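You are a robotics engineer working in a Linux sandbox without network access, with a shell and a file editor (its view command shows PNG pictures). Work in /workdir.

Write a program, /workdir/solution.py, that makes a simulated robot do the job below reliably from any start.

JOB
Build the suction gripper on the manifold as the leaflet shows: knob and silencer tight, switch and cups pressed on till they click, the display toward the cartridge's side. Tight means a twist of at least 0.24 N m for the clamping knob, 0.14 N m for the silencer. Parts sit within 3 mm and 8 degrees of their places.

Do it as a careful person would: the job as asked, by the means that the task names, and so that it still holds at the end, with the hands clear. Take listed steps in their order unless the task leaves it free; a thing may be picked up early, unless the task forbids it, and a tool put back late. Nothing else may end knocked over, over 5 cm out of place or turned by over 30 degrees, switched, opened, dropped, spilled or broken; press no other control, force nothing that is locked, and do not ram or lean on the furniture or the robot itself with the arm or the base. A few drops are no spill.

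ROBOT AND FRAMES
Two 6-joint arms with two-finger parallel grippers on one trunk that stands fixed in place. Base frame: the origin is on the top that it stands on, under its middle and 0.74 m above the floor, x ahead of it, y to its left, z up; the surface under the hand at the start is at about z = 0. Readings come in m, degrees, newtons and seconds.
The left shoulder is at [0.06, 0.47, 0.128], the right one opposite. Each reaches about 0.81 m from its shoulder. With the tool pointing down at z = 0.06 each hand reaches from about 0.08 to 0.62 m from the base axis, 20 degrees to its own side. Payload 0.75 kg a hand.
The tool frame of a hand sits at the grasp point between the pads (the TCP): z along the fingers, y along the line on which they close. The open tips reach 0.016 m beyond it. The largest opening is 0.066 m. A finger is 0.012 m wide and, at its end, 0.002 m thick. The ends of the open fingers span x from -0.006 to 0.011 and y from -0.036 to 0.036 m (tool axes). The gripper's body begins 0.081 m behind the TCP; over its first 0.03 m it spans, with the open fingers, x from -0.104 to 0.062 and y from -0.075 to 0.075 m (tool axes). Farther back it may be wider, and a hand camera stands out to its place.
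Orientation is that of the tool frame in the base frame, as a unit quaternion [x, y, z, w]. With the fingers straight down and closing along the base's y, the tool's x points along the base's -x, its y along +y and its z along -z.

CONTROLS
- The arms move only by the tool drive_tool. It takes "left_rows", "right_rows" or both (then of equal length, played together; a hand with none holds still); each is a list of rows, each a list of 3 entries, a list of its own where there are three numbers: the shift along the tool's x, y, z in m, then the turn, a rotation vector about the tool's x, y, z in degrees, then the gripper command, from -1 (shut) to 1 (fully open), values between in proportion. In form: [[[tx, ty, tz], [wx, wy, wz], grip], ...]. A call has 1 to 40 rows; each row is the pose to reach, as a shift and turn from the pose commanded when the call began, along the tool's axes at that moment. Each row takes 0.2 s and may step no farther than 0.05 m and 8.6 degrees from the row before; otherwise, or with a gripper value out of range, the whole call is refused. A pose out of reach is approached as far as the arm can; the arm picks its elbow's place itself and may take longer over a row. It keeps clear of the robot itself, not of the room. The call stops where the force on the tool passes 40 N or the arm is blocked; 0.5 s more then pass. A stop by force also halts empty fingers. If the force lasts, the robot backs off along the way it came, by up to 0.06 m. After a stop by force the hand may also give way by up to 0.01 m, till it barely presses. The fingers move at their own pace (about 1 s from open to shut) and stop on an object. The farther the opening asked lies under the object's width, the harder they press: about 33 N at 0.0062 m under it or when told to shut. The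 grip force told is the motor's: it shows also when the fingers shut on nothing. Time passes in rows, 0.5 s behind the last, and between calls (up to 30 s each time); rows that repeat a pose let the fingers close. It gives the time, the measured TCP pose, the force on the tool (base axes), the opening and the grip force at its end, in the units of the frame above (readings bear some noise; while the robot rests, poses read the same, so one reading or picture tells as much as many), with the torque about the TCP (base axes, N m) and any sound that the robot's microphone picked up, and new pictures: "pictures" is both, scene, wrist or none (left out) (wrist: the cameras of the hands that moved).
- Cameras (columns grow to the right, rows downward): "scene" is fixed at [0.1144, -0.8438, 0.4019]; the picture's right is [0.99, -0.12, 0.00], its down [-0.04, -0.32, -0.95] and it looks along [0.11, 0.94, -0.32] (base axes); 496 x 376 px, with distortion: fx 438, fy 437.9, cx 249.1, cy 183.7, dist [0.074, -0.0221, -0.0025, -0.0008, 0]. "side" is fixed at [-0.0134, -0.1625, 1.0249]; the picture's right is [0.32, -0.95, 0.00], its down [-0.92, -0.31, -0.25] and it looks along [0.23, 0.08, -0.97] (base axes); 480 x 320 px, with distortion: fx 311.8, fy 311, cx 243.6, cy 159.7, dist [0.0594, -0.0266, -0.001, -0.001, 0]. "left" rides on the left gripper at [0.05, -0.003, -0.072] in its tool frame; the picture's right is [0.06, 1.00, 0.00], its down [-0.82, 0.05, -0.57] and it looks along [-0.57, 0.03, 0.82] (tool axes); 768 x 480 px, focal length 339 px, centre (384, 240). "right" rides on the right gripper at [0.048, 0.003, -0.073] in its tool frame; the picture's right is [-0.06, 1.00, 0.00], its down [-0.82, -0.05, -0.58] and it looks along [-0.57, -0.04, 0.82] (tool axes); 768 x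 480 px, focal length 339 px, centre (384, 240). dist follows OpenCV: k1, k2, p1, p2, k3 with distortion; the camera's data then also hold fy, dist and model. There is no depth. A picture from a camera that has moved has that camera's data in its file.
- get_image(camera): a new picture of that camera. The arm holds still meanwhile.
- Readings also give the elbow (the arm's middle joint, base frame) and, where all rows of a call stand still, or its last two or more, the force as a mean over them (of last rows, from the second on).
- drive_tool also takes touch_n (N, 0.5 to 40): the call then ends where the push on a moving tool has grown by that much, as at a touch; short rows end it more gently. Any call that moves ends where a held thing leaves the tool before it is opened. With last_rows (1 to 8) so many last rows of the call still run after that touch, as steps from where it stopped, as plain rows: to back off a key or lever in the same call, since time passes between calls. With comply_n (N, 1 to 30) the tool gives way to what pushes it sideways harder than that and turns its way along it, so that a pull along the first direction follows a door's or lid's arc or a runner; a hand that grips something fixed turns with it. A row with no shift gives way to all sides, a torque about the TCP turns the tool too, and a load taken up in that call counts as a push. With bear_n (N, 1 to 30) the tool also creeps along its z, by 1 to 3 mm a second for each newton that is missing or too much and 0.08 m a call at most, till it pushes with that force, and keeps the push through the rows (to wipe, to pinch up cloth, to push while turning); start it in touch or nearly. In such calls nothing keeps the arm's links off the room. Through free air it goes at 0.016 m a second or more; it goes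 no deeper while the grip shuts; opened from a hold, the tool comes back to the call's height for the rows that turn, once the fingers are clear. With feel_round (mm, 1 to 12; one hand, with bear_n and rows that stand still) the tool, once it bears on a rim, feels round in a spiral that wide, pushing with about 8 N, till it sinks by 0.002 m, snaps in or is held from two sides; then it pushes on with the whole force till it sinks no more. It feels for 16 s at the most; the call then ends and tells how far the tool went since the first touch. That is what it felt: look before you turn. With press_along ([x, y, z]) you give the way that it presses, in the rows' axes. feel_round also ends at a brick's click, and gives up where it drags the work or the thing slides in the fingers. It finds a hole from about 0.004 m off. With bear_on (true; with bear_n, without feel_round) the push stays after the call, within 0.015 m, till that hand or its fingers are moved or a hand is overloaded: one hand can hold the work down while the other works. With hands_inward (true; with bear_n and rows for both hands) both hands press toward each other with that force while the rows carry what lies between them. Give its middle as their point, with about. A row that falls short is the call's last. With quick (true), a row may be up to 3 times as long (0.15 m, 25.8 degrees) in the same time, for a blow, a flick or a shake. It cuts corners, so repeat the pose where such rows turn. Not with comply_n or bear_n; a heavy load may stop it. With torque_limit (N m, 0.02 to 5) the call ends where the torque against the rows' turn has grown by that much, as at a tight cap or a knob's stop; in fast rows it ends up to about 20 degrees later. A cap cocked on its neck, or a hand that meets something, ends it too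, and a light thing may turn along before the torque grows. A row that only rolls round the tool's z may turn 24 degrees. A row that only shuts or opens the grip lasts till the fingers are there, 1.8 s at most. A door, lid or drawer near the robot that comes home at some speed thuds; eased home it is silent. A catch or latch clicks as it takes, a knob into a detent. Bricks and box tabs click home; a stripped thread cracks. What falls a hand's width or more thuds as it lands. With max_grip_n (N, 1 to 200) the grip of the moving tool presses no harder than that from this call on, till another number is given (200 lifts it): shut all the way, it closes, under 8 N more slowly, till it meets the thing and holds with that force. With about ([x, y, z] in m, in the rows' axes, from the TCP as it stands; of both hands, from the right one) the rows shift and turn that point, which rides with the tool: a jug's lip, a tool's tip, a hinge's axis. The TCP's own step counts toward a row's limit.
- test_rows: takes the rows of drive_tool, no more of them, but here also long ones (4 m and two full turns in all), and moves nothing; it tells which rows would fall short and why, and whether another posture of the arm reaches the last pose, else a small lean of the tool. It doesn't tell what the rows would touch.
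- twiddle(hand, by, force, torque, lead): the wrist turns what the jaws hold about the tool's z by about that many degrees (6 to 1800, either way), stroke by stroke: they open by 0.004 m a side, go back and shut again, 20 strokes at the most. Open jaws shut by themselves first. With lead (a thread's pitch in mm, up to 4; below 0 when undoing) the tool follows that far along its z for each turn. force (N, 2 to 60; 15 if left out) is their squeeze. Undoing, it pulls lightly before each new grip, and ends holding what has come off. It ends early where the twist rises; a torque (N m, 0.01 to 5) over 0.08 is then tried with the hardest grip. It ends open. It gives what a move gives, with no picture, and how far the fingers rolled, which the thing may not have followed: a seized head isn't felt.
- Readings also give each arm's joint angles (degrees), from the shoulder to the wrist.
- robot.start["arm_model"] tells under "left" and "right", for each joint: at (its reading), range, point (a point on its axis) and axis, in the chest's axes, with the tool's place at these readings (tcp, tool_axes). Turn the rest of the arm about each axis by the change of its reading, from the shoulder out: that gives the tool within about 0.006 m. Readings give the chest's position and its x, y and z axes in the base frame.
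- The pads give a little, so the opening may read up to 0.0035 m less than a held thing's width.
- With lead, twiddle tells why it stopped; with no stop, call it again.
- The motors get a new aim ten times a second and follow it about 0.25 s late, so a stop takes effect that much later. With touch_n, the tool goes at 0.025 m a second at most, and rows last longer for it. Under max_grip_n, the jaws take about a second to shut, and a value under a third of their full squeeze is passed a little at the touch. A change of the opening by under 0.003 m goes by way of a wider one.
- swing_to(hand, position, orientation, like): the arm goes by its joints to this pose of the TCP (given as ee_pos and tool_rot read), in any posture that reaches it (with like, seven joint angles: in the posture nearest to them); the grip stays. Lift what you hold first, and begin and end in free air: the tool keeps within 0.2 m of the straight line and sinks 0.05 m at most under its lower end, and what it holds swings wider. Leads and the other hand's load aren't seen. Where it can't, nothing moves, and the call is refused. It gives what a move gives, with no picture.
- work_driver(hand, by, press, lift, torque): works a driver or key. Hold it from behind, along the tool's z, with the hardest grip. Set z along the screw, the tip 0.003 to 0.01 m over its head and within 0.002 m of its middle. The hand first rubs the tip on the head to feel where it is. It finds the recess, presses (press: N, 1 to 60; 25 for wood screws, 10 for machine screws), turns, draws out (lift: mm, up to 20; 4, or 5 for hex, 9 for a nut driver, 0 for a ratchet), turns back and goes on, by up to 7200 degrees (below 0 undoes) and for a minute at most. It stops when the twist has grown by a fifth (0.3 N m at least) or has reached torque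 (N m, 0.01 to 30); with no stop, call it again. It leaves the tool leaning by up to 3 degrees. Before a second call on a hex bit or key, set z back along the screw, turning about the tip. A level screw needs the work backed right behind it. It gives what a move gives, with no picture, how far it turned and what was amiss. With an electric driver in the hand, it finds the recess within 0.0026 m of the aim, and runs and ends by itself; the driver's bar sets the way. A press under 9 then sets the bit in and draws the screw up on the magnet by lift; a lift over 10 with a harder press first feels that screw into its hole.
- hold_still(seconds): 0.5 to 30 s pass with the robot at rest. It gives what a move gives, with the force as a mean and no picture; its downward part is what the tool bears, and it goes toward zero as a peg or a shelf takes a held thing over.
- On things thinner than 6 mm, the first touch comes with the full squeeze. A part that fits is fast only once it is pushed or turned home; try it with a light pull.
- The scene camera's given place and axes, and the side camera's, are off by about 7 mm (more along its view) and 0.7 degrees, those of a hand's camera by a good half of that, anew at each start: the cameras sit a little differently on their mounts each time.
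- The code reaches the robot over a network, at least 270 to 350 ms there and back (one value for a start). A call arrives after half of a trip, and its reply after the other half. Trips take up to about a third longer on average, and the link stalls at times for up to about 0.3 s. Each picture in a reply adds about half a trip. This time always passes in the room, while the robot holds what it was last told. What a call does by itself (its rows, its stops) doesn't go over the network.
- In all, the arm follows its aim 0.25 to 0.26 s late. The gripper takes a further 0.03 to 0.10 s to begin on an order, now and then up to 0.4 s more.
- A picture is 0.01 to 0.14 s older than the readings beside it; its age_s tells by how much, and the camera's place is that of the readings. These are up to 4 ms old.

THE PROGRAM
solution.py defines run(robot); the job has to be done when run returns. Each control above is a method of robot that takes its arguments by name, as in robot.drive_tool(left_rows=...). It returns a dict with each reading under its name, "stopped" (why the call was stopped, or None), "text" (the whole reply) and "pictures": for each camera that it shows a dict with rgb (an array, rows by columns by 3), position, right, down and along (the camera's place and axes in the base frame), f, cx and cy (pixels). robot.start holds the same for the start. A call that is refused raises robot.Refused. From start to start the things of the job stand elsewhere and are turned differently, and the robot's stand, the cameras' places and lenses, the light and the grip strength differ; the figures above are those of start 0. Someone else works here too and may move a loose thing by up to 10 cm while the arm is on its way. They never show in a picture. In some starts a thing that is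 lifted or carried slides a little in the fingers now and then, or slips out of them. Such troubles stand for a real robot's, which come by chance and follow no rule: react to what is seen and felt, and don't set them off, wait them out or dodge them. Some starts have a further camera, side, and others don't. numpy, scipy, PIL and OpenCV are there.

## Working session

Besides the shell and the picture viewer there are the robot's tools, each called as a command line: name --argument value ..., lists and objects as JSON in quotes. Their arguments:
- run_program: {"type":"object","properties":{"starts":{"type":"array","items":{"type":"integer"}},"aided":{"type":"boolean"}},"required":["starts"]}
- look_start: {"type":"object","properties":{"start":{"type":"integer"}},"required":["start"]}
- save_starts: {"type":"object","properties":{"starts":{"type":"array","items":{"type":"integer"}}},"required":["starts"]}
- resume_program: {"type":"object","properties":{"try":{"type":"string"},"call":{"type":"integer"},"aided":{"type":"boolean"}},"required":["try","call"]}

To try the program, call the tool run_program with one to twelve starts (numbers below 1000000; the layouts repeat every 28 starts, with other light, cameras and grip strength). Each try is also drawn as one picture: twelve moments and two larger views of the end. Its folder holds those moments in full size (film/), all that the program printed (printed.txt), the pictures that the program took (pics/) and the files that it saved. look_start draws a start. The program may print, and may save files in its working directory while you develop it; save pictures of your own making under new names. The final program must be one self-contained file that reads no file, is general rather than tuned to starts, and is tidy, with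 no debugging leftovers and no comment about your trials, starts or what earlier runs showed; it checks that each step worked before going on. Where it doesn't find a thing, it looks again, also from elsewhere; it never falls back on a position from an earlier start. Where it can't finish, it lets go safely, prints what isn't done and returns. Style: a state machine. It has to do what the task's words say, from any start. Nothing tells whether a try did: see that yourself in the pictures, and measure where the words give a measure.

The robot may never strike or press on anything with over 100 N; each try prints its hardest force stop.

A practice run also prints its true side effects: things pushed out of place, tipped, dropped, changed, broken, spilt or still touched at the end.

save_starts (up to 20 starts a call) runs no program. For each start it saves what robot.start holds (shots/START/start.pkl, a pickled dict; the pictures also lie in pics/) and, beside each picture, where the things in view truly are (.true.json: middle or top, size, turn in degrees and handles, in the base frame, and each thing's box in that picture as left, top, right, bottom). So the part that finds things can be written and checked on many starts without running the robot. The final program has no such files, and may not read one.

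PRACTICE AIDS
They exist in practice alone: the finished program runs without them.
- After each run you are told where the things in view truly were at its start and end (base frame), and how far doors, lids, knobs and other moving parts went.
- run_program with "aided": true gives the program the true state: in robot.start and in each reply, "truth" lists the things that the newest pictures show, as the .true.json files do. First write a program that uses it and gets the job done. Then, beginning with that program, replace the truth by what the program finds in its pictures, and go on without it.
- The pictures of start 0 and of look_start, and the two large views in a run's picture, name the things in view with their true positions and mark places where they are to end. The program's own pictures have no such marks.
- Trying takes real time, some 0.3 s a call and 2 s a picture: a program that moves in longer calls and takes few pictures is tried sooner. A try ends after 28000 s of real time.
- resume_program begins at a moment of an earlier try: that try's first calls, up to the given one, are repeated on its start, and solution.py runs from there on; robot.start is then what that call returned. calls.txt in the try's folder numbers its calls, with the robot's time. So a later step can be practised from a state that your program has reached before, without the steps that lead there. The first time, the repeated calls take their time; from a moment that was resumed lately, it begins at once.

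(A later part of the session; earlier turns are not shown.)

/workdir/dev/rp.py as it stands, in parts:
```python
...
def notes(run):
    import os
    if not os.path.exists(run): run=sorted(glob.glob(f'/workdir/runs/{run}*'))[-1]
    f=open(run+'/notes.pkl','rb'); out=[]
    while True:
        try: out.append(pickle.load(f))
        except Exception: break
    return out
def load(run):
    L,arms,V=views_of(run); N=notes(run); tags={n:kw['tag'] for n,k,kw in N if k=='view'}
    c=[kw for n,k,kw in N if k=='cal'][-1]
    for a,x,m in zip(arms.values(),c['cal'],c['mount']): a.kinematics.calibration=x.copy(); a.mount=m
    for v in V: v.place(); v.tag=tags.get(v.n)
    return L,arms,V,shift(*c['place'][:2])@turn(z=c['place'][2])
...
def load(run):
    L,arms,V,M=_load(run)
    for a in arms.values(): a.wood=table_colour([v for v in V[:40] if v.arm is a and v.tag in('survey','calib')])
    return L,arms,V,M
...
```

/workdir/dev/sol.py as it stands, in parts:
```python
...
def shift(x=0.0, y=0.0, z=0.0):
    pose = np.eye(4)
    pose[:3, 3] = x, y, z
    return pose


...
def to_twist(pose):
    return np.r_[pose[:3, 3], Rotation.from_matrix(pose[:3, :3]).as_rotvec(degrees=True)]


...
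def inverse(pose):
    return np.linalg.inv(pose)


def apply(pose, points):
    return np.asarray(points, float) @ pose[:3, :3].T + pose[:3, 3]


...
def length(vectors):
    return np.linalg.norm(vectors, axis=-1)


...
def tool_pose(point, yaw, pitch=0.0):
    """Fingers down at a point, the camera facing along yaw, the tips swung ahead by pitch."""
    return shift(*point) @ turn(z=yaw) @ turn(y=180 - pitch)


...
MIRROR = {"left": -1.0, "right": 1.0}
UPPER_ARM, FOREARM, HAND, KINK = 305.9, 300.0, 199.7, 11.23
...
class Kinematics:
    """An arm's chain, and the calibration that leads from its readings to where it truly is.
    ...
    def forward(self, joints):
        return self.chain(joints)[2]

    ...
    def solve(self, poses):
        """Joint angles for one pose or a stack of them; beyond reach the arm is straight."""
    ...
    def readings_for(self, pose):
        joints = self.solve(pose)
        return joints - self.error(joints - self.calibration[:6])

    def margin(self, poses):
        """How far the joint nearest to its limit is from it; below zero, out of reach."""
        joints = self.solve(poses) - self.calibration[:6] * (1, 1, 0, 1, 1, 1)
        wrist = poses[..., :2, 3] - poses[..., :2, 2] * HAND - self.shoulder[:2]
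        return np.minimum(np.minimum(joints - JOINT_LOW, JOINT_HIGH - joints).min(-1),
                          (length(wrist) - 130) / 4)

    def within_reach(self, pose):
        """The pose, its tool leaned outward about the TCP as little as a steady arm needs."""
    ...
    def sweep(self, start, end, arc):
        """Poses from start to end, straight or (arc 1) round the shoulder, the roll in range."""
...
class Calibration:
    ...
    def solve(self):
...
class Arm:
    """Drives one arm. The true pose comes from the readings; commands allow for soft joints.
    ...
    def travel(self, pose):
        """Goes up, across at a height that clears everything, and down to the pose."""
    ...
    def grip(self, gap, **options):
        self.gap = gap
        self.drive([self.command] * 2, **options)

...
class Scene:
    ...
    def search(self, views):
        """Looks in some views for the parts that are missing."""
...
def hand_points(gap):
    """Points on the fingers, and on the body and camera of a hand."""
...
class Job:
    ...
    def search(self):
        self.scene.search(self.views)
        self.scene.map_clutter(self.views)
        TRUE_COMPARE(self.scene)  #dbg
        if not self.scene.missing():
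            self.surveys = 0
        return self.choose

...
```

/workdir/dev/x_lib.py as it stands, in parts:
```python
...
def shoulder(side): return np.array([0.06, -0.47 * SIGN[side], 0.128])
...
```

```bash
cd /workdir && cat src/p4_view.py; cat dev/t45.py dev/x_body.py dev/t44.py dev/t43.py
```

```text
# ---------------------------------------------------------------- pictures


def disc(radius):
    return cv2.getStructuringElement(cv2.MORPH_ELLIPSE, (2 * round(radius) + 1,) * 2)


def peaks(scores, least, spacing):
    """The cells of the local maxima, the highest first."""
    cells = np.argwhere((scores >= cv2.dilate(scores, disc(spacing))) & (scores > least))
    return cells[np.argsort(-scores[tuple(cells.T)])]


def fill_hull(image, pixels, value):
    hull = cv2.convexHull(np.ascontiguousarray(np.clip(pixels, -9999, 9999) * 8, np.int32))
    return cv2.fillConvexPoly(image, hull, value, shift=3)


class View:
    """A picture from a hand's camera, placed by that arm's calibration."""

    def __init__(self, arm, picture):
        self.arm, self.rgb = arm, np.ascontiguousarray(picture["rgb"])
        self.joints, self.opening = arm.joints.copy(), arm.opening
        self.focal = picture["f"]
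        self.centre = np.array([picture["cx"], picture["cy"]]) - 0.5
        axes = np.array([picture[key] for key in ("right", "down", "along")]).T
        self.read_camera = shift(*np.array(picture["position"]) * 1000)
        self.read_camera[:3, :3] = Rotation.from_matrix(axes).as_matrix()
        if arm.mount is None:
            arm.mount = inverse(arm.read_pose) @ self.read_camera
        self.smooth = cv2.GaussianBlur(self.rgb, (0, 0), 0.6)
        self.place()

    def place(self):
        """Works out the camera's and the fingers' poses from the present calibration."""
        kinematics = self.arm.kinematics
        nominal = kinematics.correction(self.joints) @ self.read_camera
        self.camera = nominal @ from_twist(kinematics.calibration[10:])
        self.eye = self.camera[:3, 3]
        self.tool = nominal @ inverse(self.arm.mount)
        self.fingers = [(shape, self.tool @ shift(y=sign * self.opening / 2))
                        for sign, shape in FINGERS.items()]
        self.clear = self.outline(self.fingers, 5) == 0

    def colours(self):
        """Each pixel's colour class, judged by how it differs from the table's wood."""
        ratio = (cv2.GaussianBlur(self.smooth, (0, 0), 0.6) + np.float32(12)) / (self.arm.wood + 12)
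        red, green, blue = cv2.split(np.log(ratio))
        cool, yellow = blue - red, 1.25 * green - blue > 0.16
        wood = (cool - 0.22 * green < 0.12) & (green > -1.3) & ~yellow & self.clear
        sums = cv2.resize(np.dstack([green * wood, wood]), (48, 30), interpolation=cv2.INTER_AREA)
        sums = cv2.GaussianBlur(sums, (0, 0), 3)
        light = green - cv2.resize(sums[..., 0] / (sums[..., 1] + 0.002), green.shape[::-1])
        rules = [(~self.clear, HIDDEN),
                 ((green > red + 0.2) & (green > blue) & (light > -1.8), GREEN), (wood, WOOD),
                 (light < -1.2, DARK), (cool + 0.3 * green > 0.52, BLUE), (yellow, YELLOW),
                 (cool - 0.5 * light < 0.36, WHITE),
                 ((light < -0.55) & (light + 2.8 * cool < 0.65), DARK)]
        return np.select(*zip(*rules), GREY).astype(np.uint8)

    def outline(self, things, border=0):
        """A mask of the pixels that some shapes at their poses cover."""
        mask = np.zeros(self.rgb.shape[:2], np.uint8)
        for shape, pose in things:
            for piece in shape.pieces:
                fill_hull(mask, self.project(apply(pose, piece.corners)), 1)
        return cv2.dilate(mask, np.ones((2 * border + 1,) * 2, np.uint8))

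    def project(self, points):
        local = (points - self.eye) @ self.camera[:3, :3]
        return local[..., :2] / np.maximum(local[..., 2:], 4.0) * self.focal + self.centre

    def in_frame(self, pixels, border=3):
        size = np.array(self.rgb.shape[1::-1])
        return np.all((pixels >= border) & (pixels < size - 1 - border), -1)

    def sees(self, points, others=(), margin=1.0):
        """Which points are in the picture and hidden neither by a finger nor by other things."""
        seen = self.in_frame(self.project(points))
        for shape, pose in [*self.fingers, *others]:
            back = inverse(pose)
            seen &= ~shape.hides(apply(back, self.eye), apply(back, points), margin)
        return seen

    def sample(self, image, points, interpolation=cv2.INTER_LINEAR, outside=0):
        pixels = self.project(points).astype(np.float32)
        return cv2.remap(image, pixels, None, interpolation, borderValue=outside)

    def find_edges(self, edges, reach):
        """For each model edge the nearest strong step across it: pixel, normal and weight."""
        pixels = self.project(edges[:, :3])
        along = unit(self.project(edges[:, :3] + 0.1 * edges[:, 3:6]) - pixels)
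        normals = np.c_[-along[:, 1], along[:, 0]]
        offsets = np.arange(-reach - 1, reach + 1.01, 0.5)
        line = pixels[:, None] + normals[:, None] * offsets[:, None]
        profile = np.mean([cv2.remap(self.smooth, (line + along[:, None] * side).astype(np.float32),
                                     None, cv2.INTER_LINEAR, borderMode=cv2.BORDER_REPLICATE)
                           for side in (-1.5, -0.5, 0.5, 1.5)], 0)
        step = profile[:, 2:] - profile[:, :-2]
        size = np.where(edges[:, 6:] * step.sum(2) < 0, 0, length(step))
        before, here, after = size[:, :-2], size[:, 1:-1], size[:, 2:]
        nearness = np.exp(-0.5 * (offsets[2:-2] / reach) ** 2)
        score = np.where((here >= after) & (here > before), np.sqrt(here) * nearness, 0)
        best = np.arange(len(edges)), score.argmax(1)
        curve = np.minimum(before[best] - 2 * here[best] + after[best], -1e-6)
        found = offsets[2:-2][best[1]] + np.clip((before[best] - after[best]) / curve / 4, -1, 1)
        weights = np.clip((here[best] - 2.5) / 8, 0, 1) * (score[best] > 0)
        return pixels + normals * found[:, None], normals, weights


class Chart:
    """A view's colours, cast from the camera onto a square of a plane, in cells."""

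    def __init__(self, view, plane, cell, points, border, others):
        self.plane, self.cell, self.eye = plane, cell, view.eye
        self.back = inverse(plane)
        self.half = int(min(abs(self.cast(points)).max(), 150) + 5 / cell)
        size = self.half + border
        rows, columns = np.mgrid[-size:size + 1, -size:size + 1] * cell
        ground = apply(plane, np.dstack([columns, rows, 0 * rows]))
        self.colours = view.sample(view.colours, ground, cv2.INTER_NEAREST, HIDDEN)
        covered = np.zeros((WOOD, *rows.shape), np.uint8)
        for shape, pose in others:
            for piece in shape.pieces:
                fill_hull(covered[piece.colour], self.cast(apply(pose, piece.corners)) + size, 1)
        for mask, agreement in zip(covered, Match.AGREEMENT):
            self.colours[cv2.dilate(mask, disc(2.5 / cell)) * agreement[self.colours] > 0] = HIDDEN

    def cast(self, points):
        eye, points = apply(self.back, self.eye), apply(self.back, points)
        stretch = eye[2] / np.maximum(eye[2] - points[:, 2:], 10)
        return (eye + (points - eye) * stretch)[:, :2] / self.cell

    def draw(self, shape, pose):
        """The colours that a shape at a pose would show."""
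        drawing = np.full((2 * self.half + 1,) * 2, HIDDEN, np.uint8)
        eye = apply(inverse(pose), self.eye)
        for piece in sorted(shape.pieces, key=lambda piece: -length(piece.middle - eye)):
            fill_hull(drawing, self.cast(apply(pose, piece.corners)) + self.half, piece.colour)
        return drawing


class Match:
    """Finds which of some poses, slid along a plane, best fits the colours in some views.

    Merit nears 1 for a shape that shows all over in its colours, which end at its outline.
    """

    # Rows: the colour of a piece. Columns: the colour class that is seen there.
    AGREEMENT = np.float32([[10, -5, -7, -5, 0, -9, -10, -1], [-5, 10, -7, -5, -2, -4, -10, -1],
                            [-5, -5, 10, -5, -3, 3, -8, -1], [-5, -5, -3, 10, -5, -9, -6, -1],
                            [-5, -5, -5, -5, 10, 4, -10, -1], [-5, -5, 8, 0, 4, 4, -2, -1]]) / 10

    def __init__(self, views, shape, poses, reach, others=(), normal=Z_AXIS):
        plane = shift(*apply(poses[0], shape.middle)) @ turn(*rotation_between(Z_AXIS, normal))
        cell = max(shape.radius / 45, length(views[0].eye - plane[:3, 3]) / 300, reach / 14)
        border, slop = int(reach / cell), disc(2 / cell)
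        points = np.concatenate([apply(pose, shape.corners) for pose in poses])
        charts = [Chart(view, plane, cell, points, border, others) for view in views]
        scores = np.array([self.scores(chart, shape, poses) for chart in charts])
        total = 0.3 * scores[0] + sum(np.array([cv2.dilate(s, slop) for s in row]) for row in scores)
        index, row, column = np.unravel_index(total.argmax(), total.shape)
        self.pose = shift(*plane[:3, :2] @ (column - border, row - border) * cell) @ poses[index]
        near = np.zeros(total.shape[1:], np.uint8)
        near[row, column] = 1
        worth, area = sum(
            self.rate(chart, shape, poses[index], np.where(cv2.dilate(near, slop), score, -np.inf))
            for chart, score in zip(charts, scores[:, index]))
        self.merit = worth / area

    def scores(self, chart, shape, poses):
        agreement = np.ascontiguousarray(self.AGREEMENT[shape.colours].T[chart.colours])
        drawings = [chart.draw(shape, pose)[..., None] == shape.colours for pose in poses]
        return [cv2.matchTemplate(agreement, np.float32(one), cv2.TM_CCORR) for one in drawings]

    def rate(self, chart, shape, pose, scores):
        """The best score less the colour that spills over the outline, and the area seen."""
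        inside = np.uint8(chart.draw(shape, pose) != HIDDEN)
        row, column = np.unravel_index(scores.argmax(), scores.shape)
        colours = chart.colours[row:row + len(inside), column:column + len(inside)]
        outer, inner = (cv2.dilate(inside, disc(width / chart.cell)) for width in (5, 2))
        area = np.sum(inside * np.where(colours == HIDDEN, 0.15, 1))
        spill = self.AGREEMENT[shape.colours[0], colours[outer > inner]] > 0
        return np.array([scores.max() - max(spill.sum(), 0.8 * area * spill.mean()), area])


class Fit:
    """Fits a shape's pose to the edges in some views.

    The pose may vary along and about the axes of a frame; spread tells by about how much.
    Quality is the share of the visible model edges that were found where they belong.
    """

    NOISE = 0.8

    def __init__(self, views, shape, pose, frame, spread, others=(), reaches=(6, 4, 3, 2.5)):
        self.pose, self.quality, self.count = pose, 0.0, 0
        self.twist, self.information = np.zeros(6), np.zeros((6, 6))
        self.frame, self.rest = frame, inverse(frame) @ pose
        self.stiffness = np.diag(1 / np.square(spread))
        for reach in reaches:
            matches = [self.match(view, shape, others, reach) for view in views]
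            matches = [match for match in matches if match]
            self.count = sum(len(match[1]) for match in matches)
            if self.count < 8:
                self.quality = 0.0
                break
            for _ in range(3):
                self.improve(matches, max(0.7, reach / 3))

    def match(self, view, shape, others, reach):
        local = shape.edges_from(apply(inverse(self.pose), view.eye))
        edges = moved_edges(self.pose, local)
        seen = view.sees(edges[:, :3], others)
        return seen.any() and (view, local[seen, :3], *view.find_edges(edges[seen], reach))

    def improve(self, matches, tolerance):
        rows, misses, weights = [], [], []
        pivot, axes = apply(self.frame, self.twist[:3]), self.frame[:3, :3]
        for view, local, found, normals, weight in matches:
            points = apply(self.pose, local)
            pixels = view.project(points)
            depth = (points - view.eye) @ view.camera[:3, 2:3]
            slope = np.c_[normals * view.focal, -np.sum(normals * (pixels - view.centre), 1)]
            slope = slope @ view.camera[:3, :3].T / depth
            rows.append(np.c_[slope @ axes, np.radians(np.cross(points - pivot, slope) @ axes)])
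            misses.append(np.sum((pixels - found) * normals, 1))
            weights.append(weight)
        rows, misses, weights = map(np.concatenate, (rows, misses, weights))
        self.quality = float(np.mean(weights * (np.abs(misses) < 1)))
        weights = weights / (1 + (misses / tolerance) ** 2) ** 2 / self.NOISE ** 2
        self.information = rows.T @ (rows * weights[:, None])
        self.twist -= np.linalg.solve(self.information + self.stiffness,
                                      rows.T @ (weights * misses) + self.stiffness @ self.twist)
        self.pose = self.frame @ from_twist(self.twist) @ self.rest

    def whitening(self, floor):
        """The matrix that scales a miss of the pose by how well the pictures fix it."""
        covariance = inverse(self.information + 1e-4 * np.eye(6)) + np.diag(np.square(floor))
        return np.linalg.cholesky(inverse(covariance)).T


def fit_fingers(view):
    """Fits the outline of both fingers, which tells where the camera sits on the hand."""
    lines = [((8, 0.1, 16.2), (-1.6, 0, 16), 1.2), ((-1.6, 0, 16), (-18, 4.5, -29.8), 2.5),
             ((14.95, 16.75, -18.3), (8, 1.85, 16.2), 2.0)]
    edges = []
    for sign, (*ends, step) in itertools.product((1, -1), lines):
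        ends = (np.array(ends) + Y_AXIS * view.opening / 2) * (1, sign, 1)
        edges.append(line_edges(*ends[::sign], step, sense=1))
    view.fingers = []
    fit = Fit([view], Shape([box((0, 1), (0, 1), (90, 91))], edges), view.tool, view.tool,
              (4, 4, 4, 0.4, 0.4, 0.4), reaches=(30, 30, 20, 10, 5, 3, 2))
    view.place()
    return fit


def fit_held(view, kind, pose):
    """Fits a part in the fingers, in which it may have slid or tilted from the given pose."""
    frame = view.tool @ shift(*apply(inverse(view.tool) @ pose, kind.pinch))
    normal, reaches = unit(view.eye - frame[:3, 3]), (8, 5, 3, 2)

    def matched(tilt, slide):
        guess = shift(z=-slide) @ frame @ turn(y=tilt) @ inverse(frame) @ pose
        return Match([view], kind.shape, [guess], 6, normal=normal).pose

    def rating(fit):
        change = to_twist(inverse(frame) @ fit.pose @ inverse(pose) @ frame)
        return fit.quality - length(change[:3]) / 80 - length(change[3:]) / 150

    best = max((Fit([view], kind.shape, start, frame, (1.5, 0.7, 1, 0.6, 0.6, 1.5), (), reaches)
                for start in (pose, matched(0, 0))), key=rating)
    if best.quality > 0.78:
        return best
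    slid = max((Fit([view], kind.shape, matched(*way), frame, (2, 1, 2, 1, 2, 1.5), (), reaches)
                for way in itertools.product(range(-15, 16, 5), (0, 4, 8))), key=rating)
    return slid if rating(slid) > max(rating(best) + 0.03, 0.4) else best


def spot_manifold(view):
    """Looks for two black ports with the bright boss between them; gives a Fit or None."""
    cell = 2.0
    ground = (60, -400, TOP) + np.dstack([*np.mgrid[:290, :400] * cell, np.zeros((290, 400))])
    grey = np.log(view.sample(view.smooth, ground).mean(2, np.float32) + 25)
    clear = view.sample(view.clear.astype(np.uint8), ground, cv2.INTER_NEAREST)
    grey = cv2.GaussianBlur(grey, (0, 0), 1.2)
    holes = cv2.morphologyEx(grey, cv2.MORPH_BLACKHAT, disc(5)) * clear
    brightest = cv2.dilate(cv2.blur(grey, (3, 3)), disc(4))
    plain = np.array(list(itertools.product((-58, -38, -24, 24, 38, 58), (-20, 20)))) / (2 * PORT)
    guesses = []
    for a, b in itertools.combinations(peaks(cv2.blur(holes, (3, 3)), 0.12, 4)[:200], 2):
        span, middle = b - a, (a + b) // 2
        scale = 2 * PORT / cell / np.hypot(*span)
        if 0.8 < scale < 1.25:
            cells = (middle + plain @ [span, (-span[1], span[0])]).astype(int)
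            face = grey[tuple(np.clip(cells, 0, np.array(grey.shape) - 1).T)]
            level = np.median(face)
            contrast = min(level - max(grey[tuple(a)], grey[tuple(b)]),
                           brightest[tuple(middle)] - level)
            top = view.eye + (ground[tuple(middle)] - view.eye) * scale
            guesses.append((contrast / (np.median(np.abs(face - level)) + 0.05),
                            shift(*top - Z_AXIS * TOP) @ turn(z=wrap(bearing(span) - 90, 180))))
    fits = [fit_manifold(view, pose, reaches=(8, 8, 6, 4, 3, 2.5))
            for _, pose in sorted(guesses, key=lambda guess: -guess[0])[:4]]
    fits = [fit for fit in fits if fit.quality > 0.62 and fit.count > 130 and fit.pose[2, 2] > 0.97]
    return max(fits, key=lambda fit: fit.quality, default=None)


def fit_manifold(view, pose, others=(), reaches=(10, 6, 4, 3, 2.5)):
    return Fit([view], MANIFOLD, pose, pose @ shift(z=TOP), (20, 20, 20, 5, 5, 5), others, reaches)


class Calibration:
    """Finds the manifold's place and both arms' calibrations from all sightings together."""

    def __init__(self, arms):
        self.arms, self.place = arms, None
        self.sightings, self.mounts = [], {}

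    @property
    def manifold(self):
        return shift(*self.place[:2]) @ turn(z=self.place[2])

    def add_fingers(self, view, fit):
        seen = inverse(view.camera) @ fit.pose
        self.mounts[view.arm] = seen, fit.whitening((0.2, 0.1, 0.2, 0.1, 0.1, 0.1))

    def add_manifold(self, view, fit):
        if self.place is None:
            self.place = np.r_[fit.pose[:2, 3], bearing(fit.pose[:3, 0])]
        seen = inverse(view.camera) @ fit.pose @ shift(z=TOP)
        whitening = fit.whitening((0.3, 0.3, 0.3, 0.1, 0.1, 0.1))
        self.sightings.append((view.arm, view.joints, view.read_camera, seen, whitening))

    def columns(self, arm):
        first = 3 + 16 * self.arms.index(arm)
        return slice(first, first + 16)

    def equations(self):
        """Yields, for each sighting, its scaled miss and how that changes with the unknowns."""
        def effect(frame, points, axes):
            moves = np.radians(np.cross(axes, frame[:3, 3] - points))
            return np.c_[moves @ frame[:3, :3], axes @ frame[:3, :3]].T

        def mount_effect(frame, camera):
            slides = np.r_[frame[:3, :3].T @ camera[:3, :3], np.zeros((3, 3))]
            return np.c_[slides, effect(frame, camera[:3, 3], camera[:3, :3].T)]

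        for arm, (seen, whitening) in self.mounts.items():
            camera = arm.mount @ from_twist(arm.kinematics.calibration[10:])
            rows = np.zeros((6, 35))
            rows[:, self.columns(arm)][:, 10:] = mount_effect(np.eye(4), camera)
            yield whitening @ to_twist(camera @ seen), whitening @ rows
        for arm, joints, read_camera, seen, whitening in self.sightings:
            kinematics, top = arm.kinematics, self.manifold @ shift(z=TOP)
            camera = (kinematics.correction(joints) @ read_camera
                      @ from_twist(kinematics.calibration[10:]))
            by_joint = effect(top, *kinematics.chain(joints + kinematics.error(joints))[:2])
            rows = np.zeros((6, 35))
            rows[:2, :2], rows[5, 2] = -top[:2, :2].T, -1
            rows[:, self.columns(arm)] = np.c_[
                by_joint, (by_joint * kinematics.gravity(joints))[:, 1:5],
                mount_effect(top, camera)]
            yield whitening @ to_twist(inverse(top) @ camera @ seen), whitening @ rows

    def solve(self):
        stiffness = np.r_[[1e-6] * 3, np.tile(Kinematics.SPREAD ** -2.0, 2)]
        for tolerance in (1000, 30, 8, 4, 4):
            offsets = [arm.kinematics.calibration - Kinematics.EXPECTED for arm in self.arms]
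            normal, slope = np.diag(stiffness), stiffness * np.concatenate([np.zeros(3), *offsets])
            for miss, rows in self.equations():
                weight = 1 / (1 + (length(miss) / tolerance) ** 2)
                normal += weight * rows.T @ rows
                slope += weight * rows.T @ miss
            step = np.linalg.solve(normal, -slope)
            if self.place is not None:
                self.place += step[:3]
            for arm in self.arms:
                arm.kinematics.calibration += step[self.columns(arm)]
from rp import *
free,blk=pickle.load(open('/tmp/fb.pkl','rb'))
K={s:Kinematics(s,np.array([60,-470*MIRROR[s],128.])) for s in MIRROR}
def near(s,p): return length(p[:2,3])>length(p[:2,3]-K[s].shoulder[:2])
free=[b for b in free if near(*b)]; blk=[b for b in blk if near(*b)]
def local(s,p):
    k=K[s]; j=k.solve(p); W=shift(*k.shoulder[:2])@turn(z=k.sign*j[0]); return inverse(W)@p, apply(inverse(W),k.chain(j)[0][2]), j
F=[local(*b) for b in free]; B=[local(*b) for b in blk]
G=np.array(list(itertools.product(range(-100,101,10),range(0,81,20),range(-200,20,15))),float)
def seg(P,a,b):
    t=np.clip(np.sum((P-a)*(b-a),-1)/np.sum((b-a)**2,-1),0,1); return length(P-a-t[...,None]*(b-a))
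def dist(D):
    T=np.array([d[0] for d in D]); E=np.array([d[1] for d in D])[:,None]; out={}
    Ps=[apply_each(T,G*(1,s,1)) for s in (1,-1)]; sh=np.array([0,0,128.])
    for nm,a,b in (('col',np.zeros(3),sh),('low',np.zeros(3),sh*.5),('ball',sh*.999,sh),('upper',sh,E),('tall',sh,sh*2)): out[nm]=np.minimum(*[seg(P,a,b) for P in Ps])
    return out
dF,dB=dist(F),dist(B); left=np.ones(len(B),bool)
for it in range(8):
    best=max(((((dB[n][left]<np.percentile(dF[n],0.3,0)+8).sum(0)).max(),n) for n in dF))
    n=best[1]; r=np.percentile(dF[n],0.3,0); i=(dB[n][left]<r+8).sum(0).argmax(); left&=~(dB[n][:,i]<r[i]+8); print(n,G[i],r[i].round(),best[0],left.sum())
for b,l in zip(B,left):
    if l: print(b[2].round(),b[0][:3,3].round())
def run(robot):
    rng=np.random.default_rng(int(robot.start['left_ee_pos'][0]*1e4)); out=[]
    arms=[Arm(robot,s) for s in MIRROR]
    for arm in arms:
        k=arm.kinematics; arm.travel(tool_pose((400,k.shoulder[1],230),0))
    import time; t0=time.time()
    while len(out)<700 and time.time()-t0<700:
        arm=arms[len(out)%2]; k=arm.kinematics
        if rng.random()<0.7: p=k.shoulder*(1,1,0)+heading(k.sign*rng.uniform(-60,140))*rng.uniform(110,260)
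        else: p=heading(rng.uniform(0,360))*rng.uniform(60,200)
        p[2]=rng.uniform(17,60)
        pose=tool_pose(p,rng.uniform(0,360),rng.uniform(-50,50))
        j=k.solve(pose)
        if np.minimum(j-JOINT_LOW,JOINT_HIGH-j).min()<0: continue
        up=shift(z=230-p[2])@pose; start=k.forward(arm.command)
        way=k.sweep(start,k.within_reach(up),1); way=way[::-2][::-1]+arm.line(up[:3,3],pose)[::-3][::-1]
        rows=[]
        for w in way:
            t=to_twist(inverse(start)@w); rows.append([(t[:3]/1000).tolist(),t[3:].tolist(),1.0])
        try: r=robot._r.test_rows(**{arm.side+'_rows':rows})['text']
        except robot.Refused as e: r='REFUSED '+str(e)
        out.append((arm.side,way,r))
    _pk.dump(out,open('body.pkl','wb'))
from rp import *
for r,n,kind in (('019_start103',614,PLUNGER),('019_start99',565,PLUNGER),('019_start86',357,KNOB)):
    run='/workdir/runs/'+r
    st=[kw for m,k,kw in notes(run) if k=='state' and m<=int(n) and kw['name']=='choose'][-1]; job=thaw(st['job']); sc=job.scene; pl=job.planner
    for th in sc.loose(kind):
        s=pl.stance(th,th.pose,sc.solids(th)); e=pl.stance(th,sc.seat(kind,sc.open_seats()[0][1]),sc.solids(th),True)
        print(r,th.middle,apply(th.pose,kind.pinch),'start',sorted(set(kind.pitches[np.isfinite(s.costs).any(0)])),'end',sorted(set(kind.pitches[np.isfinite(e.costs).any(0)])))
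        print(pl.free_spots(kind,Terrain(sc,sc.solids(th)+sc.reserved())))
# replan from checkpoints: t43.py RUN CALL...
from rp import *
import sys,time
for a in sys.argv[1:]:
    r,n=a.split(':'); run=glob.glob('/workdir/runs/'+r)[0]
    st=[kw for m,k,kw in notes(run) if k=='state' and m<=int(n) and kw['name']=='choose'][-1]; job=thaw(st['job']); job.scene.failures=getattr(job.scene,'failures',[])
    S.say=lambda *a: a[0] in ('PLAN',) and print(*a)
    for k in range(2):
        t=time.time(); job.choose(); m=job.move; b=apply(m.grasp_pose,hand_points(OPEN)[1])-m.arm.kinematics.shoulder
        print('   body',length(b[:,:2]).min().round(),m.arm.kinematics.solve(m.grasp_pose).round(),round(time.time()-t,1)); job.scene.failures.append(m.grasp_pose)
```

```bash
cd /workdir && cat dev/build.py && cat dev/ed.py && cat dev/x_drop.py && python3 - <<'E'
import pickle
o=pickle.load(open('runs/018_start78/body.pkl','rb'))
import itertools
seen=set()
for s,w,r in o:
    k=r[:40]
    if len(seen)<6 and k not in seen: seen.add(k); print(len(w),repr(r[:500]))
E
grep -n "SETBACK\|PLAN switch" runs/019_start106/dbg.txt | head -20; ls runs | grep -E "start(22|50|78|106)$"
```

```text
import sys,glob,re
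def source(final=False,extra=None):
    parts=[open(f).read().strip('\n') for f in sorted(glob.glob('/workdir/src/p*.py'))]
    s='\n\n\n'.join(parts)+'\n'
    if final: return ''.join(l for l in s.splitlines(True) if not l.rstrip().endswith('#dbg'))
    s+='\n\n'+open('/workdir/dev/harness.py').read()
    if extra: s+='\n\n'+open(extra).read()
    return s+'\n\nif "run" in globals(): run = _wrap(run)\n'
if __name__=='__main__':
    a=sys.argv[1] if len(sys.argv)>1 else None
    if a=='resume':   # build.py resume RUN CALL [exp.py]
        import pickle,base64
        f=open(sorted(glob.glob(f'/workdir/runs/{sys.argv[2]}'))[-1]+'/notes.pkl','rb'); N=[]
        while True:
            try: N.append(pickle.load(f))
            except Exception: break
        st=[kw for n,k,kw in N if k=='state' and n==int(sys.argv[3])][0]
        body=open(sys.argv[4]).read() if len(sys.argv)>4 else f"def go(job): job.run(job.{st['name']})"
        open('/tmp/resume.py','w').write(f"import base64\n{body}\ndef run(robot):\n    go(thaw(base64.b64decode({base64.b64encode(st['job'])!r})))\n"); a='/tmp/resume.py'; print(st['name'])
    s=source(a=='final',None if a=='final' else a); compile(s,'solution.py','exec'); open('/workdir/solution.py','w').write(s); open('/workdir/dev/sol.py','w').write(source()); print(len(s.splitlines()),'lines')
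def sub(f,a,b,n=1):
    f='/workdir/src/'+f if '/' not in f else f
    s=open(f).read(); assert a in s,(f,a); open(f,'w').write(s.replace(a,b) if n==0 else s.replace(a,b,n))
def between(f,a,b,new):
    "replace from the start of a up to the start of b (None: end of file)"
    f='/workdir/src/'+f if '/' not in f else f
    s=open(f).read(); i=s.index(a); j=len(s) if b is None else s.index(b,i+1); open(f,'w').write(s[:i]+new+s[j:])

_CROSS=[[[0.368, 0.269]], [[0.4, 0.314]], [[0.46, 0.344]], [[0.454, 0.175]], [[0.301, 0.326]], [[0.435, 0.274]], [[0.374, 0.369]], [[0.378, 0.254]], [[0.35, 0.185]], [[0.505, 0.32]], [[0.315, 0.18]], [[0.384, 0.251]], [[0.412, 0.202]], [[0.494, 0.17]], [[0.417, 0.342]], [[0.422, 0.385]], [[0.45, 0.185]], [[0.421, 0.214]], [[0.382, 0.402]], [[0.4, 0.257]], [[0.416, 0.292]], [[0.5, 0.343]], [[0.346, 0.455]], [[0.299, 0.367]], [[0.423, 0.351]], [[0.442, 0.265]], [[0.494, 0.459]], [[0.419, 0.33]]]
def _hook(robot, layouts):
    c=[t['centre'][:2] for t in robot.start.get('truth') or [] if 'cross' in t['name']]
    if not c or not any(_CROSS[i] and np.allclose(c[0],_CROSS[i][0],atol=0.004) for i in layouts): return
    rng=np.random.default_rng(int(abs(robot.start['left_ee_pos'][0])*1e4)); carry,seen=Job.carry,set()
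    def dropping(self):
        move,arm=self.move,self.arm
        if move.kind in seen or move.seat is None: return carry(self)
        seen.add(move.kind); mode=rng.choice(['lift','mid','end'])
        arm.glide(shift(z=25)@arm.pose,10)
        if mode=='mid':
            way=arm.kinematics.sweep(arm.pose,move.tool_at(move.depth+25),1); p=way[len(way)//2]; arm.travel(shift(z=CLEAR-p[2,3])@p)
        if mode=='end': arm.travel(move.tool_at(move.depth+20))
        arm.grip(OPEN); arm.grip(0); say('TESTDROP',move.kind.name,mode,arm.pose[:3,3])
        raise Setback('practice drop')
    dropping.__name__='carry'; Job.carry=dropping
def run(robot):
    _hook(robot, LAYOUTS); Job(robot).run()
LAYOUTS=[0,1,2,4]
13 'every row is in reach'
16 'left hand would fall short: row 10, 11, 12, 13, 14, 15, 16 (row 10: joint 6 at its end (1 is at the shoulder); short by 0.009 m and 72.0 degrees; another posture of the arm reaches the last pose)'
14 'right hand would fall short: row 8, 9, 10, 11, 12, 13, 14 (row 8: joint 6 at its end (1 is at the shoulder); short by 0.004 m and 38.0 degrees; another posture of the arm reaches the last pose)'
18 "right hand would fall short: row 18 (row 18: the arm would meet the robot's body; short by 0.044 m and 0.0 degrees; no clear posture reaches the last pose from here; it does with the tool turned by [-9.0, 8.0, 8.0] degrees about the base axes)"
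18 "left hand would fall short: row 14, 15, 16, 17, 18 (row 14: the arm would meet the robot's body; short by 0.003 m and 1.0 degrees; no clear posture reaches the last pose from here; it does with the tool turned by [13.0, 5.0, 4.0] degrees about the base axes)"
12 "right hand would fall short: row 12 (row 12: the arm would meet the robot's body; short by 0.005 m and 0.0 degrees; no clear posture reaches the last pose from here; it does with the tool turned by [13.0, 5.0, -5.0] degrees about the base axes)"
338:[354 705s] PLAN switch left seat 0 cost 7.7 [-37.5  134.     1.67   6.03] from [189.55 472.88  21.29] to [329.14 152.55  49.  ]
342:[360 718s] SETBACK the left arm stopped short
345:[365 725s] PLAN switch left seat 0 cost 13.7 [-37.5  134.     7.68   6.03] from [189.6  473.29  21.33] to [329.14 152.55  49.  ]
349:[370 733s] SETBACK the left arm stopped short
352:[375 740s] PLAN switch left seat 0 cost 19.79 [-37.5  134.    13.76   6.03] from [189.54 473.04  21.14] to [329.14 152.55  49.  ]
356:[380 747s] SETBACK the left arm stopped short
359:[385 754s] PLAN switch left seat 0 cost 20.18 [-37.5   39.    11.82   8.36] from [189.73 473.27  21.32] to [329.14 152.55  49.  ]
363:[390 763s] SETBACK the left arm stopped short
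366:[395 770s] PLAN switch left seat 0 cost 25.71 [-37.5  134.    19.68   6.03] from [189.95 472.41  21.83] to [329.14 152.55  49.  ]
370:[400 780s] SETBACK the left arm stopped short
373:[405 787s] PLAN switch left seat 0 cost 26.11 [-45.    37.    16.35   9.76] from [189.71 473.36  21.53] to [329.14 152.55  49.  ]
377:[410 796s] SETBACK the left arm stopped short
380:[415 804s] PLAN switch left seat 0 cost 31.54 [-37.5   39.    23.18   8.36] from [190.21 472.1   22.19] to [329.14 152.55  49.  ]
384:[420 811s] SETBACK the left arm stopped short
017_start78
018_start78
019_start106
```

```bash
cd /workdir && cat > dev/x_body2.py <<'E'
def run(robot):
    out=[]
    arm=Arm(robot,'left'); k=arm.kinematics; arm.travel(tool_pose((400,k.shoulder[1],230),0))
    for gap in (66,36):
        arm.grip(gap)
        for z,yaw,pitch in itertools.product((20,38),range(-150,181,30),(-45,-30,-15,0,15,30,45)):
            if gap==66 and (z==20 or yaw%60): continue
            inward=[tool_pose((60+r,470,z),yaw,pitch) for r in range(184,99,-3)]
            up=shift(z=230-z)@inward[0]; start=k.forward(arm.command)
            way=k.sweep(start,k.within_reach(up),1); way=way[::-3][::-1]+[k.within_reach(shift(z=60)@inward[0])]
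            n=len(way); way+=inward; rows=[]
            for w in way:
                t=to_twist(inverse(start)@w); rows.append([(t[:3]/1000).tolist(),t[3:].tolist(),2*gap/66-1])
            try: r=robot._r.test_rows(left_rows=rows)['text']
            except robot.Refused as e: r='REFUSED '+str(e)
            out.append((gap,z,yaw,pitch,n,r))
    _pk.dump(out,open('body.pkl','wb'))
E
python3 dev/build.py dev/x_body2.py
```

```text
2025 lines
```

run_program --starts '[106]' --aided true

```text
start 106: the program ran to its end; ended at 75 s after 215 calls; force stops 0; side effects: none; picture: runs/020_start106/film.png
truly, at the start (base frame, m): ejector cartridge middle [0.326, -0.014, 0.01], turned -64.0 degrees; cross plate middle [0.346, 0.455, 0.006], turned 86.0 degrees; spring plunger middle [0.318, -0.259, 0.025], turned -172.0 degrees; spring plunger middle [0.096, -0.354, 0.025], turned 49.0 degrees; spring plunger middle [0.391, 0.101, 0.025], turned -114.0 degrees; spring plunger middle [0.403, 0.003, 0.025], turned -21.0 degrees; clamping knob middle [0.397, 0.219, 0.014], turned 134.0 degrees; silencer middle [0.31, 0.293, 0.033], turned 155.0 degrees; vacuum switch middle [0.189, 0.474, 0.022], turned -152.0 degrees; suction cup middle [0.094, 0.176, 0.013], turned 150.0 degrees; suction cup middle [0.228, -0.069, 0.013], turned -138.0 degrees; suction cup middle [0.177, 0.166, 0.013], turned 24.0 degrees; suction cup middle [0.104, -0.098, 0.013], turned -37.0 degrees; fittings holder middle [0.19, 0.335, 0.012], turned -90.0 degrees; leaflet middle [0.578, 0.033, 0.133], turned -80.0 degrees; plunger holder middle [0.29, -0.14, 0.008], turned -90.0 degrees
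truly, at the end (base frame, m): ejector cartridge middle [0.326, -0.014, 0.01], turned -64.0 degrees; cross plate middle [0.346, 0.455, 0.006], turned 86.0 degrees; spring plunger middle [0.318, -0.259, 0.025], turned -172.0 degrees; spring plunger middle [0.096, -0.354, 0.025], turned 49.0 degrees; spring plunger middle [0.391, 0.101, 0.025], turned -114.0 degrees; spring plunger middle [0.403, 0.003, 0.025], turned -21.0 degrees; clamping knob middle [0.397, 0.219, 0.014], turned 134.0 degrees; silencer middle [0.31, 0.293, 0.033], turned 155.0 degrees; vacuum switch middle [0.189, 0.474, 0.022], turned -152.0 degrees; suction cup middle [0.094, 0.176, 0.013], turned 150.0 degrees; suction cup middle [0.228, -0.069, 0.013], turned -138.0 degrees; suction cup middle [0.177, 0.166, 0.013], turned 24.0 degrees; suction cup middle [0.104, -0.098, 0.013], turned -37.0 degrees; fittings holder middle [0.19, 0.335, 0.012], turned -90.0 degrees; plunger holder middle [0.29, -0.14, 0.008], turned -90.0 degrees
```

```bash
cd /workdir && python3 - <<'E'
import pickle,re,collections
o=pickle.load(open('runs/020_start106/body.pkl','rb'))
T=collections.defaultdict(dict)
for gap,z,yaw,pitch,n,r in o:
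    m=re.search(r'\(row (\d+): ([^;]*)',r)
    if not m: v='ok' if 'every' in r else 'REF'
    else:
        i=int(m[1])-1-n; v=('%d'%(184-3*i) if i>=0 else 'way')+('b' if 'body' in m[2] else 'j'+m[2][6] if 'joint' in m[2] else '?')
    T[gap,z,yaw][pitch]=v
for k,v in T.items(): print(k,' '.join('%7s'%x for x in v.values()))
E
```

```text
(66, 38, -120)    184b    181b    172b    166b    163b    157b    151b
(66, 38, -60)    148b    154b    160b    166b    175b    184b    184b
(66, 38, 0)    124b    121b    121b    133b    145b    184b    184b
(66, 38, 60)    148b    157b    163b    169b    172b    181b    184b
(66, 38, 120)    184b    184b    175b    166b    160b    154b    148b
(66, 38, 180)    wayb   wayj6   wayj6   wayj6   wayj6   wayj6   wayj6
(36, 20, -150)    wayb    184b    172b    151b    139b    130b    124b
(36, 20, -120)    184b    184b    178b    154b    151b    145b    139b
(36, 20, -90)    178b    181b    151b    154b    166b    181b    184b
(36, 20, -60)    136b    145b    148b    154b    169b    184b    184b
(36, 20, -30)    124b    127b    139b    151b    181b    184b    184b
(36, 20, 0)    112b    115b    121b    136b    184b    184b    184b
(36, 20, 30)    127b    130b    142b    154b    175b    184b    184b
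(36, 20, 60)    139b    145b    151b    154b    163b    184b    184b
(36, 20, 90)    184b    184b    154b    154b    151b    181b    181b
(36, 20, 120)    184b    184b    163b    154b    148b    142b    136b
(36, 20, 150)    wayb    184b    178b    151b    139b    127b    124b
(36, 20, 180)    wayb   wayj6   wayj6   wayj6   wayj6   wayj6   wayj6
(36, 38, -150)    184b    184b    163b    151b    139b    130b    127b
(36, 38, -120)    184b    169b    163b    154b    148b    145b    139b
(36, 38, -90)    172b    151b    148b    151b    151b    151b    172b
(36, 38, -60)    136b    142b    145b    154b    166b    172b    184b
(36, 38, -30)    130b    127b    136b    148b    163b    184b    184b
(36, 38, 0)    124b    121b    121b    133b    148b    184b    184b
(36, 38, 30)    130b    130b    139b    151b    163b    184b    184b
(36, 38, 60)    139b    145b    148b    154b    163b    169b    184b
(36, 38, 90)    175b    151b    151b    151b    148b    151b    172b
(36, 38, 120)    184b    169b    163b    154b    148b    142b    136b
(36, 38, 150)    184b    184b    163b    148b    136b    127b    124b
(36, 38, 180)    wayb   wayj6   wayj6   wayj6   wayj6   wayj6   wayj6
```

```bash
cd /workdir/dev && cat > t46.py <<'E'
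from rp import *
free,blk=pickle.load(open('/tmp/fb.pkl','rb'))
K={s:Kinematics(s,np.array([60,-470*MIRROR[s],128.])) for s in MIRROR}
def near(s,p): return length(p[:2,3])>length(p[:2,3]-K[s].shoulder[:2])
P=np.concatenate(hand_points(66))
def d(s,p):
    q=apply(p,P)-K[s].shoulder*(1,1,0)
    return np.max(np.c_[q[:,0]-102,abs(q[:,1])-102,q[:,2]-79],1).min()
F=[b for b in free if near(*b)]; B=[b for b in blk if near(*b)]
dF=np.array([d(*b) for b in F]); dB=np.array([d(*b) for b in B])
print(len(F),np.sort(dF)[:30].round()); print(len(B),np.sort(dB)[::-1][:60].round())
for b,x in zip(B,dB):
    if x>8:
        s,p=b; w=p[:3,3]-p[:3,2]*HAND-K[s].shoulder
        print(round(x),K[s].solve(p).round(),(p[:3,3]-K[s].shoulder*(1,1,0)).round(),'wrist r',length(w[:2]).round(), 'margin',K[s].margin(p).round())
print('trunk')
F=[b for b in free if not near(*b)]; B=[b for b in blk if not near(*b)]
def t(s,p):
    q=apply(p,P); w=(p[:3,3]-p[:3,2]*HAND)[:2]; a=K[s].shoulder[:2]
    u=np.clip(-a@(w-a)/((w-a)@(w-a)),0,1)
    return abs(q[:,:2]).max(1).min(),length(q[:,:2]).min(),length(a+u*(w-a))
tF=np.array([t(*b) for b in F]); tB=np.array([t(*b) for b in B])
print(len(F),np.sort(tF,0)[:12].round().T); print(len(B),tB[np.argsort(-tB[:,1])][:25].round().T)
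E
python3 t46.py
```

```text
1088 [-26. -23. -20. -18. -16. -16. -15. -14. -14. -13. -13. -13. -12. -10.  -9.  -9.  -8.  -8.  -7.  -7.  -7.  -7.  -6.  -6.  -5.  -5.  -5.  -4.  -3.  -3.]
169 [62. 41. 41. 36. 31. 21. 18. 17. 17. 13. 12. 12. 11. 11. 11. 11. 11. 11. 11. 11. 11. 11. 11. 11. 11. 11. 10. 10. 10. 10. 10. 10. 10. 10.  9.  9.  9.  9.  9.  9.  8.  8.  8.  8.  8.  8.  8.  8.  8.  8.  8.  8.  8.  8.
  8.  8.  8.  8.  8.  8.]
8 [ -16.  -35.  147.    9.   82. -148.] [112.  -2. 105.] wrist r 155.0 margin 6.0
62 [133. -39. 149. -33. 104. 135.] [  51. -100.  158.] wrist r 138.0 margin 2.0
11 [ 52. -50. 153.  15.  72. -73.] [ 34. 125. 108.] wrist r 101.0 margin -7.0
10 [ 61. -28. 146.  20.  83.  38.] [ -8. 127. 104.] wrist r 177.0 margin 12.0
18 [105. -44. 149.  15.  77.  78.] [ -79. -101.  113.] wrist r 125.0 margin -1.0
8 [  20.  -40.  160.  -23.   49. -114.] [167.  -1.  60.] wrist r 113.0 margin -4.0
10 [ -0. -18. 149.   8.  63.  23.] [147. -23.  43.] wrist r 192.0 margin 16.0
8 [  30.  -52.  159.  -26.   66. -100.] [140.  13.  90.] wrist r 86.0 margin -11.0
8 [ -37.   -9.  142.   25.   80. -152.] [156. -14.  75.] wrist r 232.0 margin 13.0
8 [-55. -30. 145.   9.  83.  24.] [ 90.  75. 103.] wrist r 173.0 margin 11.0
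41 [ 33. -36. 151. -33.  94. -46.] [107. -58. 133.] wrist r 142.0 margin 3.0
31 [132. -35. 153. -35.  92. 134.] [  46. -121.  127.] wrist r 140.0 margin 3.0
10 [ -63.  -45.  153.   24.   80. -110.] [112. -48. 107.] wrist r 114.0 margin -4.0
12 [  23.  -21.  149.   27.   91. -150.] [  32. -113.  108.] wrist r 185.0 margin 14.0
10 [-26. -51. 152.   5.  72. -40.] [115.  37. 106.] wrist r 98.0 margin -8.0
9 [  19.  -14.  152.  -25.   23. -133.] [250.  51.  25.] wrist r 184.0 margin 11.0
8 [  0. -15. 146. -28.  91. 153.] [ 87. -92. 104.] wrist r 207.0 margin 12.0
11 [ 35. -31. 149.  22.  86.  39.] [ 28. 111. 105.] wrist r 160.0 margin 7.0
9 [-73. -16. 141.  19.  87.  28.] [100. 100. 101.] wrist r 221.0 margin 23.0
10 [ 35. -50. 152.   7.  76. -68.] [ 78. -81. 106.] wrist r 101.0 margin -7.0
11 [107. -39. 147.  -6.  79. -35.] [-14. 116. 106.] wrist r 143.0 margin 3.0
10 [ 27. -24. 145. -19.  88. 151.] [117.  12. 107.] wrist r 190.0 margin 14.0
11 [ 60. -34. 152.  29.  82.  50.] [-37. 125. 104.] wrist r 146.0 margin 4.0
9 [ -8. -40. 148. -10.  72.  94.] [132.  51. 105.] wrist r 139.0 margin 2.0
8 [  28.  -23.  146.   25.   86. -144.] [  52. -124.  105.] wrist r 190.0 margin 15.0
8 [ 35. -28. 143.   8.  81.  24.] [ 87. -95. 103.] wrist r 182.0 margin 13.0
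17 [-103.  -34.  154.   31.   89.   41.] [ 88. -77. 108.] wrist r 141.0 margin 3.0
8 [ -32.  -33.  147.   14.   81. -138.] [122. -19. 105.] wrist r 161.0 margin 8.0
11 [151. -50. 154. -20.  72.  80.] [-71. 114. 108.] wrist r 100.0 margin -7.0
10 [ -25.  -21.  147.   15.   65. -133.] [163. -23.  64.] wrist r 192.0 margin 15.0
36 [ 16. -31. 152. -35.  95. 140.] [ 81. -97. 131.] wrist r 153.0 margin 6.0
41 [120. -47. 152. -31.  94. 123.] [ 63. -97. 138.] wrist r 111.0 margin -5.0
11 [135. -29. 146. -21.  83. 138.] [ -29. -129.  108.] wrist r 176.0 margin 11.0
11 [ 48. -13. 143.  26.  90.  27.] [  5. 136. 103.] wrist r 222.0 margin 22.0
9 [ -13.  -35.  146.    3.   77. -161.] [130.  19. 104.] wrist r 158.0 margin 4.0
11 [-23. -11. 140. -19.  92. -21.] [  75. -100.  102.] wrist r 233.0 margin 25.0
13 [-37. -41. 155.  30.  84.  54.] [116.  37. 106.] wrist r 123.0 margin -2.0
10 [101.  -7. 140. -14.  80. 162.] [ 22. 141.  66.] wrist r 242.0 margin 3.0
9 [ -2. -36. 148. -20.  76. 118.] [123.  71. 106.] wrist r 151.0 margin 5.0
11 [113. -42. 149.   4.  71. 115.] [-67. 122. 106.] wrist r 132.0 margin 0.0
8 [-13. -18. 146. -26.  88. -30.] [ 75. 107. 100.] wrist r 202.0 margin 18.0
11 [111. -28. 144. -16.  81. -39.] [   7. -137.  105.] wrist r 183.0 margin 13.0
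11 [ 78. -33. 145.  -7.  80. -27.] [  48. -117.  105.] wrist r 166.0 margin 9.0
8 [  4.  -7. 139.  15.  94.  15.] [101. -60.  99.] wrist r 245.0 margin 26.0
9 [  1. -38. 151. -25.  77. 116.] [112. -83. 106.] wrist r 138.0 margin 2.0
11 [150. -14. 142. -24.  91. 153.] [-50. 123. 107.] wrist r 220.0 margin 12.0
11 [114. -51. 152.  -2.  73.  22.] [ -42. -111.  106.] wrist r 100.0 margin -7.0
11 [ 93.  -8. 138. -10.  95. -11.] [  31. -111.  103.] wrist r 248.0 margin 26.0
8 [ 76. -33. 148.  22.  75.  60.] [-39. 142. 102.] wrist r 158.0 margin 7.0
21 [109. -36. 152. -30.  88. 132.] [ 70. 101. 117.] wrist r 142.0 margin 3.0
8 [-13. -32. 147. -20.  77. -55.] [110. -94. 103.] wrist r 164.0 margin 9.0
17 [136. -24. 149. -29.  95. -32.] [  24. -113.  122.] wrist r 177.0 margin 12.0
12 [ 93. -38. 148.  17.  78.  60.] [ -61. -115.  107.] wrist r 145.0 margin 4.0
8 [ 23. -20. 145. -27.  87. 146.] [131.  42. 104.] wrist r 197.0 margin 17.0
8 [  51.  -27.  153.   35.   71. -126.] [ -7. 162.  84.] wrist r 160.0 margin 8.0
8 [150. -32. 152. -32.  75. 123.] [ -47. -145.   96.] wrist r 151.0 margin 5.0
trunk
280 [[ 5.  5.  5.  5.  5.  5.  5.  5.  8.  8.  8.  8.]
 [ 5.  5.  5.  5.  6.  6.  6.  6.  8.  8.  8.  8.]
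 [35. 35. 35. 35. 36. 36. 36. 36. 53. 55. 56. 56.]]
22 [[ 35.  27.  23.  22.  20.  17.  18.  14.  13.  10.   7.  10.  10.   5.   4.   3.   2.   1.   1.   1.   1.   1.]
 [ 36.  34.  29.  27.  21.  20.  18.  17.  15.  12.  10.  10.  10.   5.   4.   4.   3.   2.   2.   1.   1.   1.]
 [ 17. 197.   5. 168.  90. 114. 104.   5.  89. 138. 151.   3.  58.  44.  25.   4.  55. 107.   7. 166.  99.  62.]]
```

```bash
cd /workdir/dev && cat > t47.py <<'E'
from rp import *
out=[]
for run in sorted(glob.glob('/workdir/runs/01[0-9]_*')):
    try: c=[kw for n,k,kw in notes(run) if k=='cal']
    except Exception: continue
    if not c: continue
    k=Kinematics('left',np.array([60,470,128.])); k.calibration=c[0]['cal'][0]
    row=[]
    for yaw,pitch in ((28,-30),(28,-45),(28,-52.5),(-62,-45)):
        p=tool_pose((195,474,35),yaw,pitch); r=k.forward(k.readings_for(p)); row.append((r-p)[0,3])
    out.append(row); print(run[-12:],np.round(row))
print(np.mean(out,0),np.std(out,0))
E
python3 t47.py | tail -45
```

```text
/010_start29 [4. 3. 2. 6.]
/010_start31 [  6.   7.   7. -11.]
/010_start36 [-0. -0. -0. -4.]
/010_start40 [-6. -5. -5. -4.]
/010_start47 [ 0.  0.  0. -4.]
/010_start51 [-1. -3. -4. 17.]
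/015_start56 [  1.   2.   3. -10.]
/015_start57 [4. 3. 2. 6.]
/015_start58 [-8. -7. -7. -4.]
/015_start59 [  4.   5.   5. -12.]
/015_start60 [-4. -3. -3. -7.]
/015_start61 [ 0. -1. -2.  8.]
/015_start62 [-2. -2. -2. -2.]
/015_start63 [7. 5. 4. 9.]
/015_start64 [-1. -1. -1. -4.]
/015_start65 [ 4.  5.  5. -3.]
/015_start66 [-0. -2. -2. 10.]
/015_start67 [ 2.  2.  2. -4.]
/017_start68 [-6. -5. -5. -4.]
/017_start69 [ 8.  6.  4. 13.]
/017_start70 [ 9.  7.  5. 10.]
/017_start71 [6. 4. 4. 4.]
/017_start72 [-0. -2. -3.  9.]
/017_start73 [  7.   8.   9. -18.]
/017_start74 [-8. -7. -6. -1.]
/017_start75 [ 0.  0. -0. -4.]
/017_start76 [ 6.  6.  5. -3.]
/017_start77 [ 4.  4.  4. -4.]
/017_start78 [ 0.  0.  0. -1.]
/017_start79 [-1. -3. -4. 17.]
019_start100 [-0. -2. -3.  9.]
019_start103 [ 0.  0.  0. -4.]
019_start106 [ 0.  0.  0. -1.]
/019_start80 [4. 2. 2. 9.]
/019_start81 [-8. -7. -7. -3.]
/019_start82 [ 1.  2.  2. -6.]
/019_start83 [-11. -11. -11.   2.]
/019_start84 [  1.   2.   2. -10.]
/019_start85 [4. 3. 2. 6.]
/019_start86 [-8. -7. -7. -4.]
/019_start88 [-4. -4. -3. -7.]
/019_start99 [6. 4. 4. 4.]
[0.48 0.17 0.02 0.02] [4.79 4.43 4.24 7.73]
```

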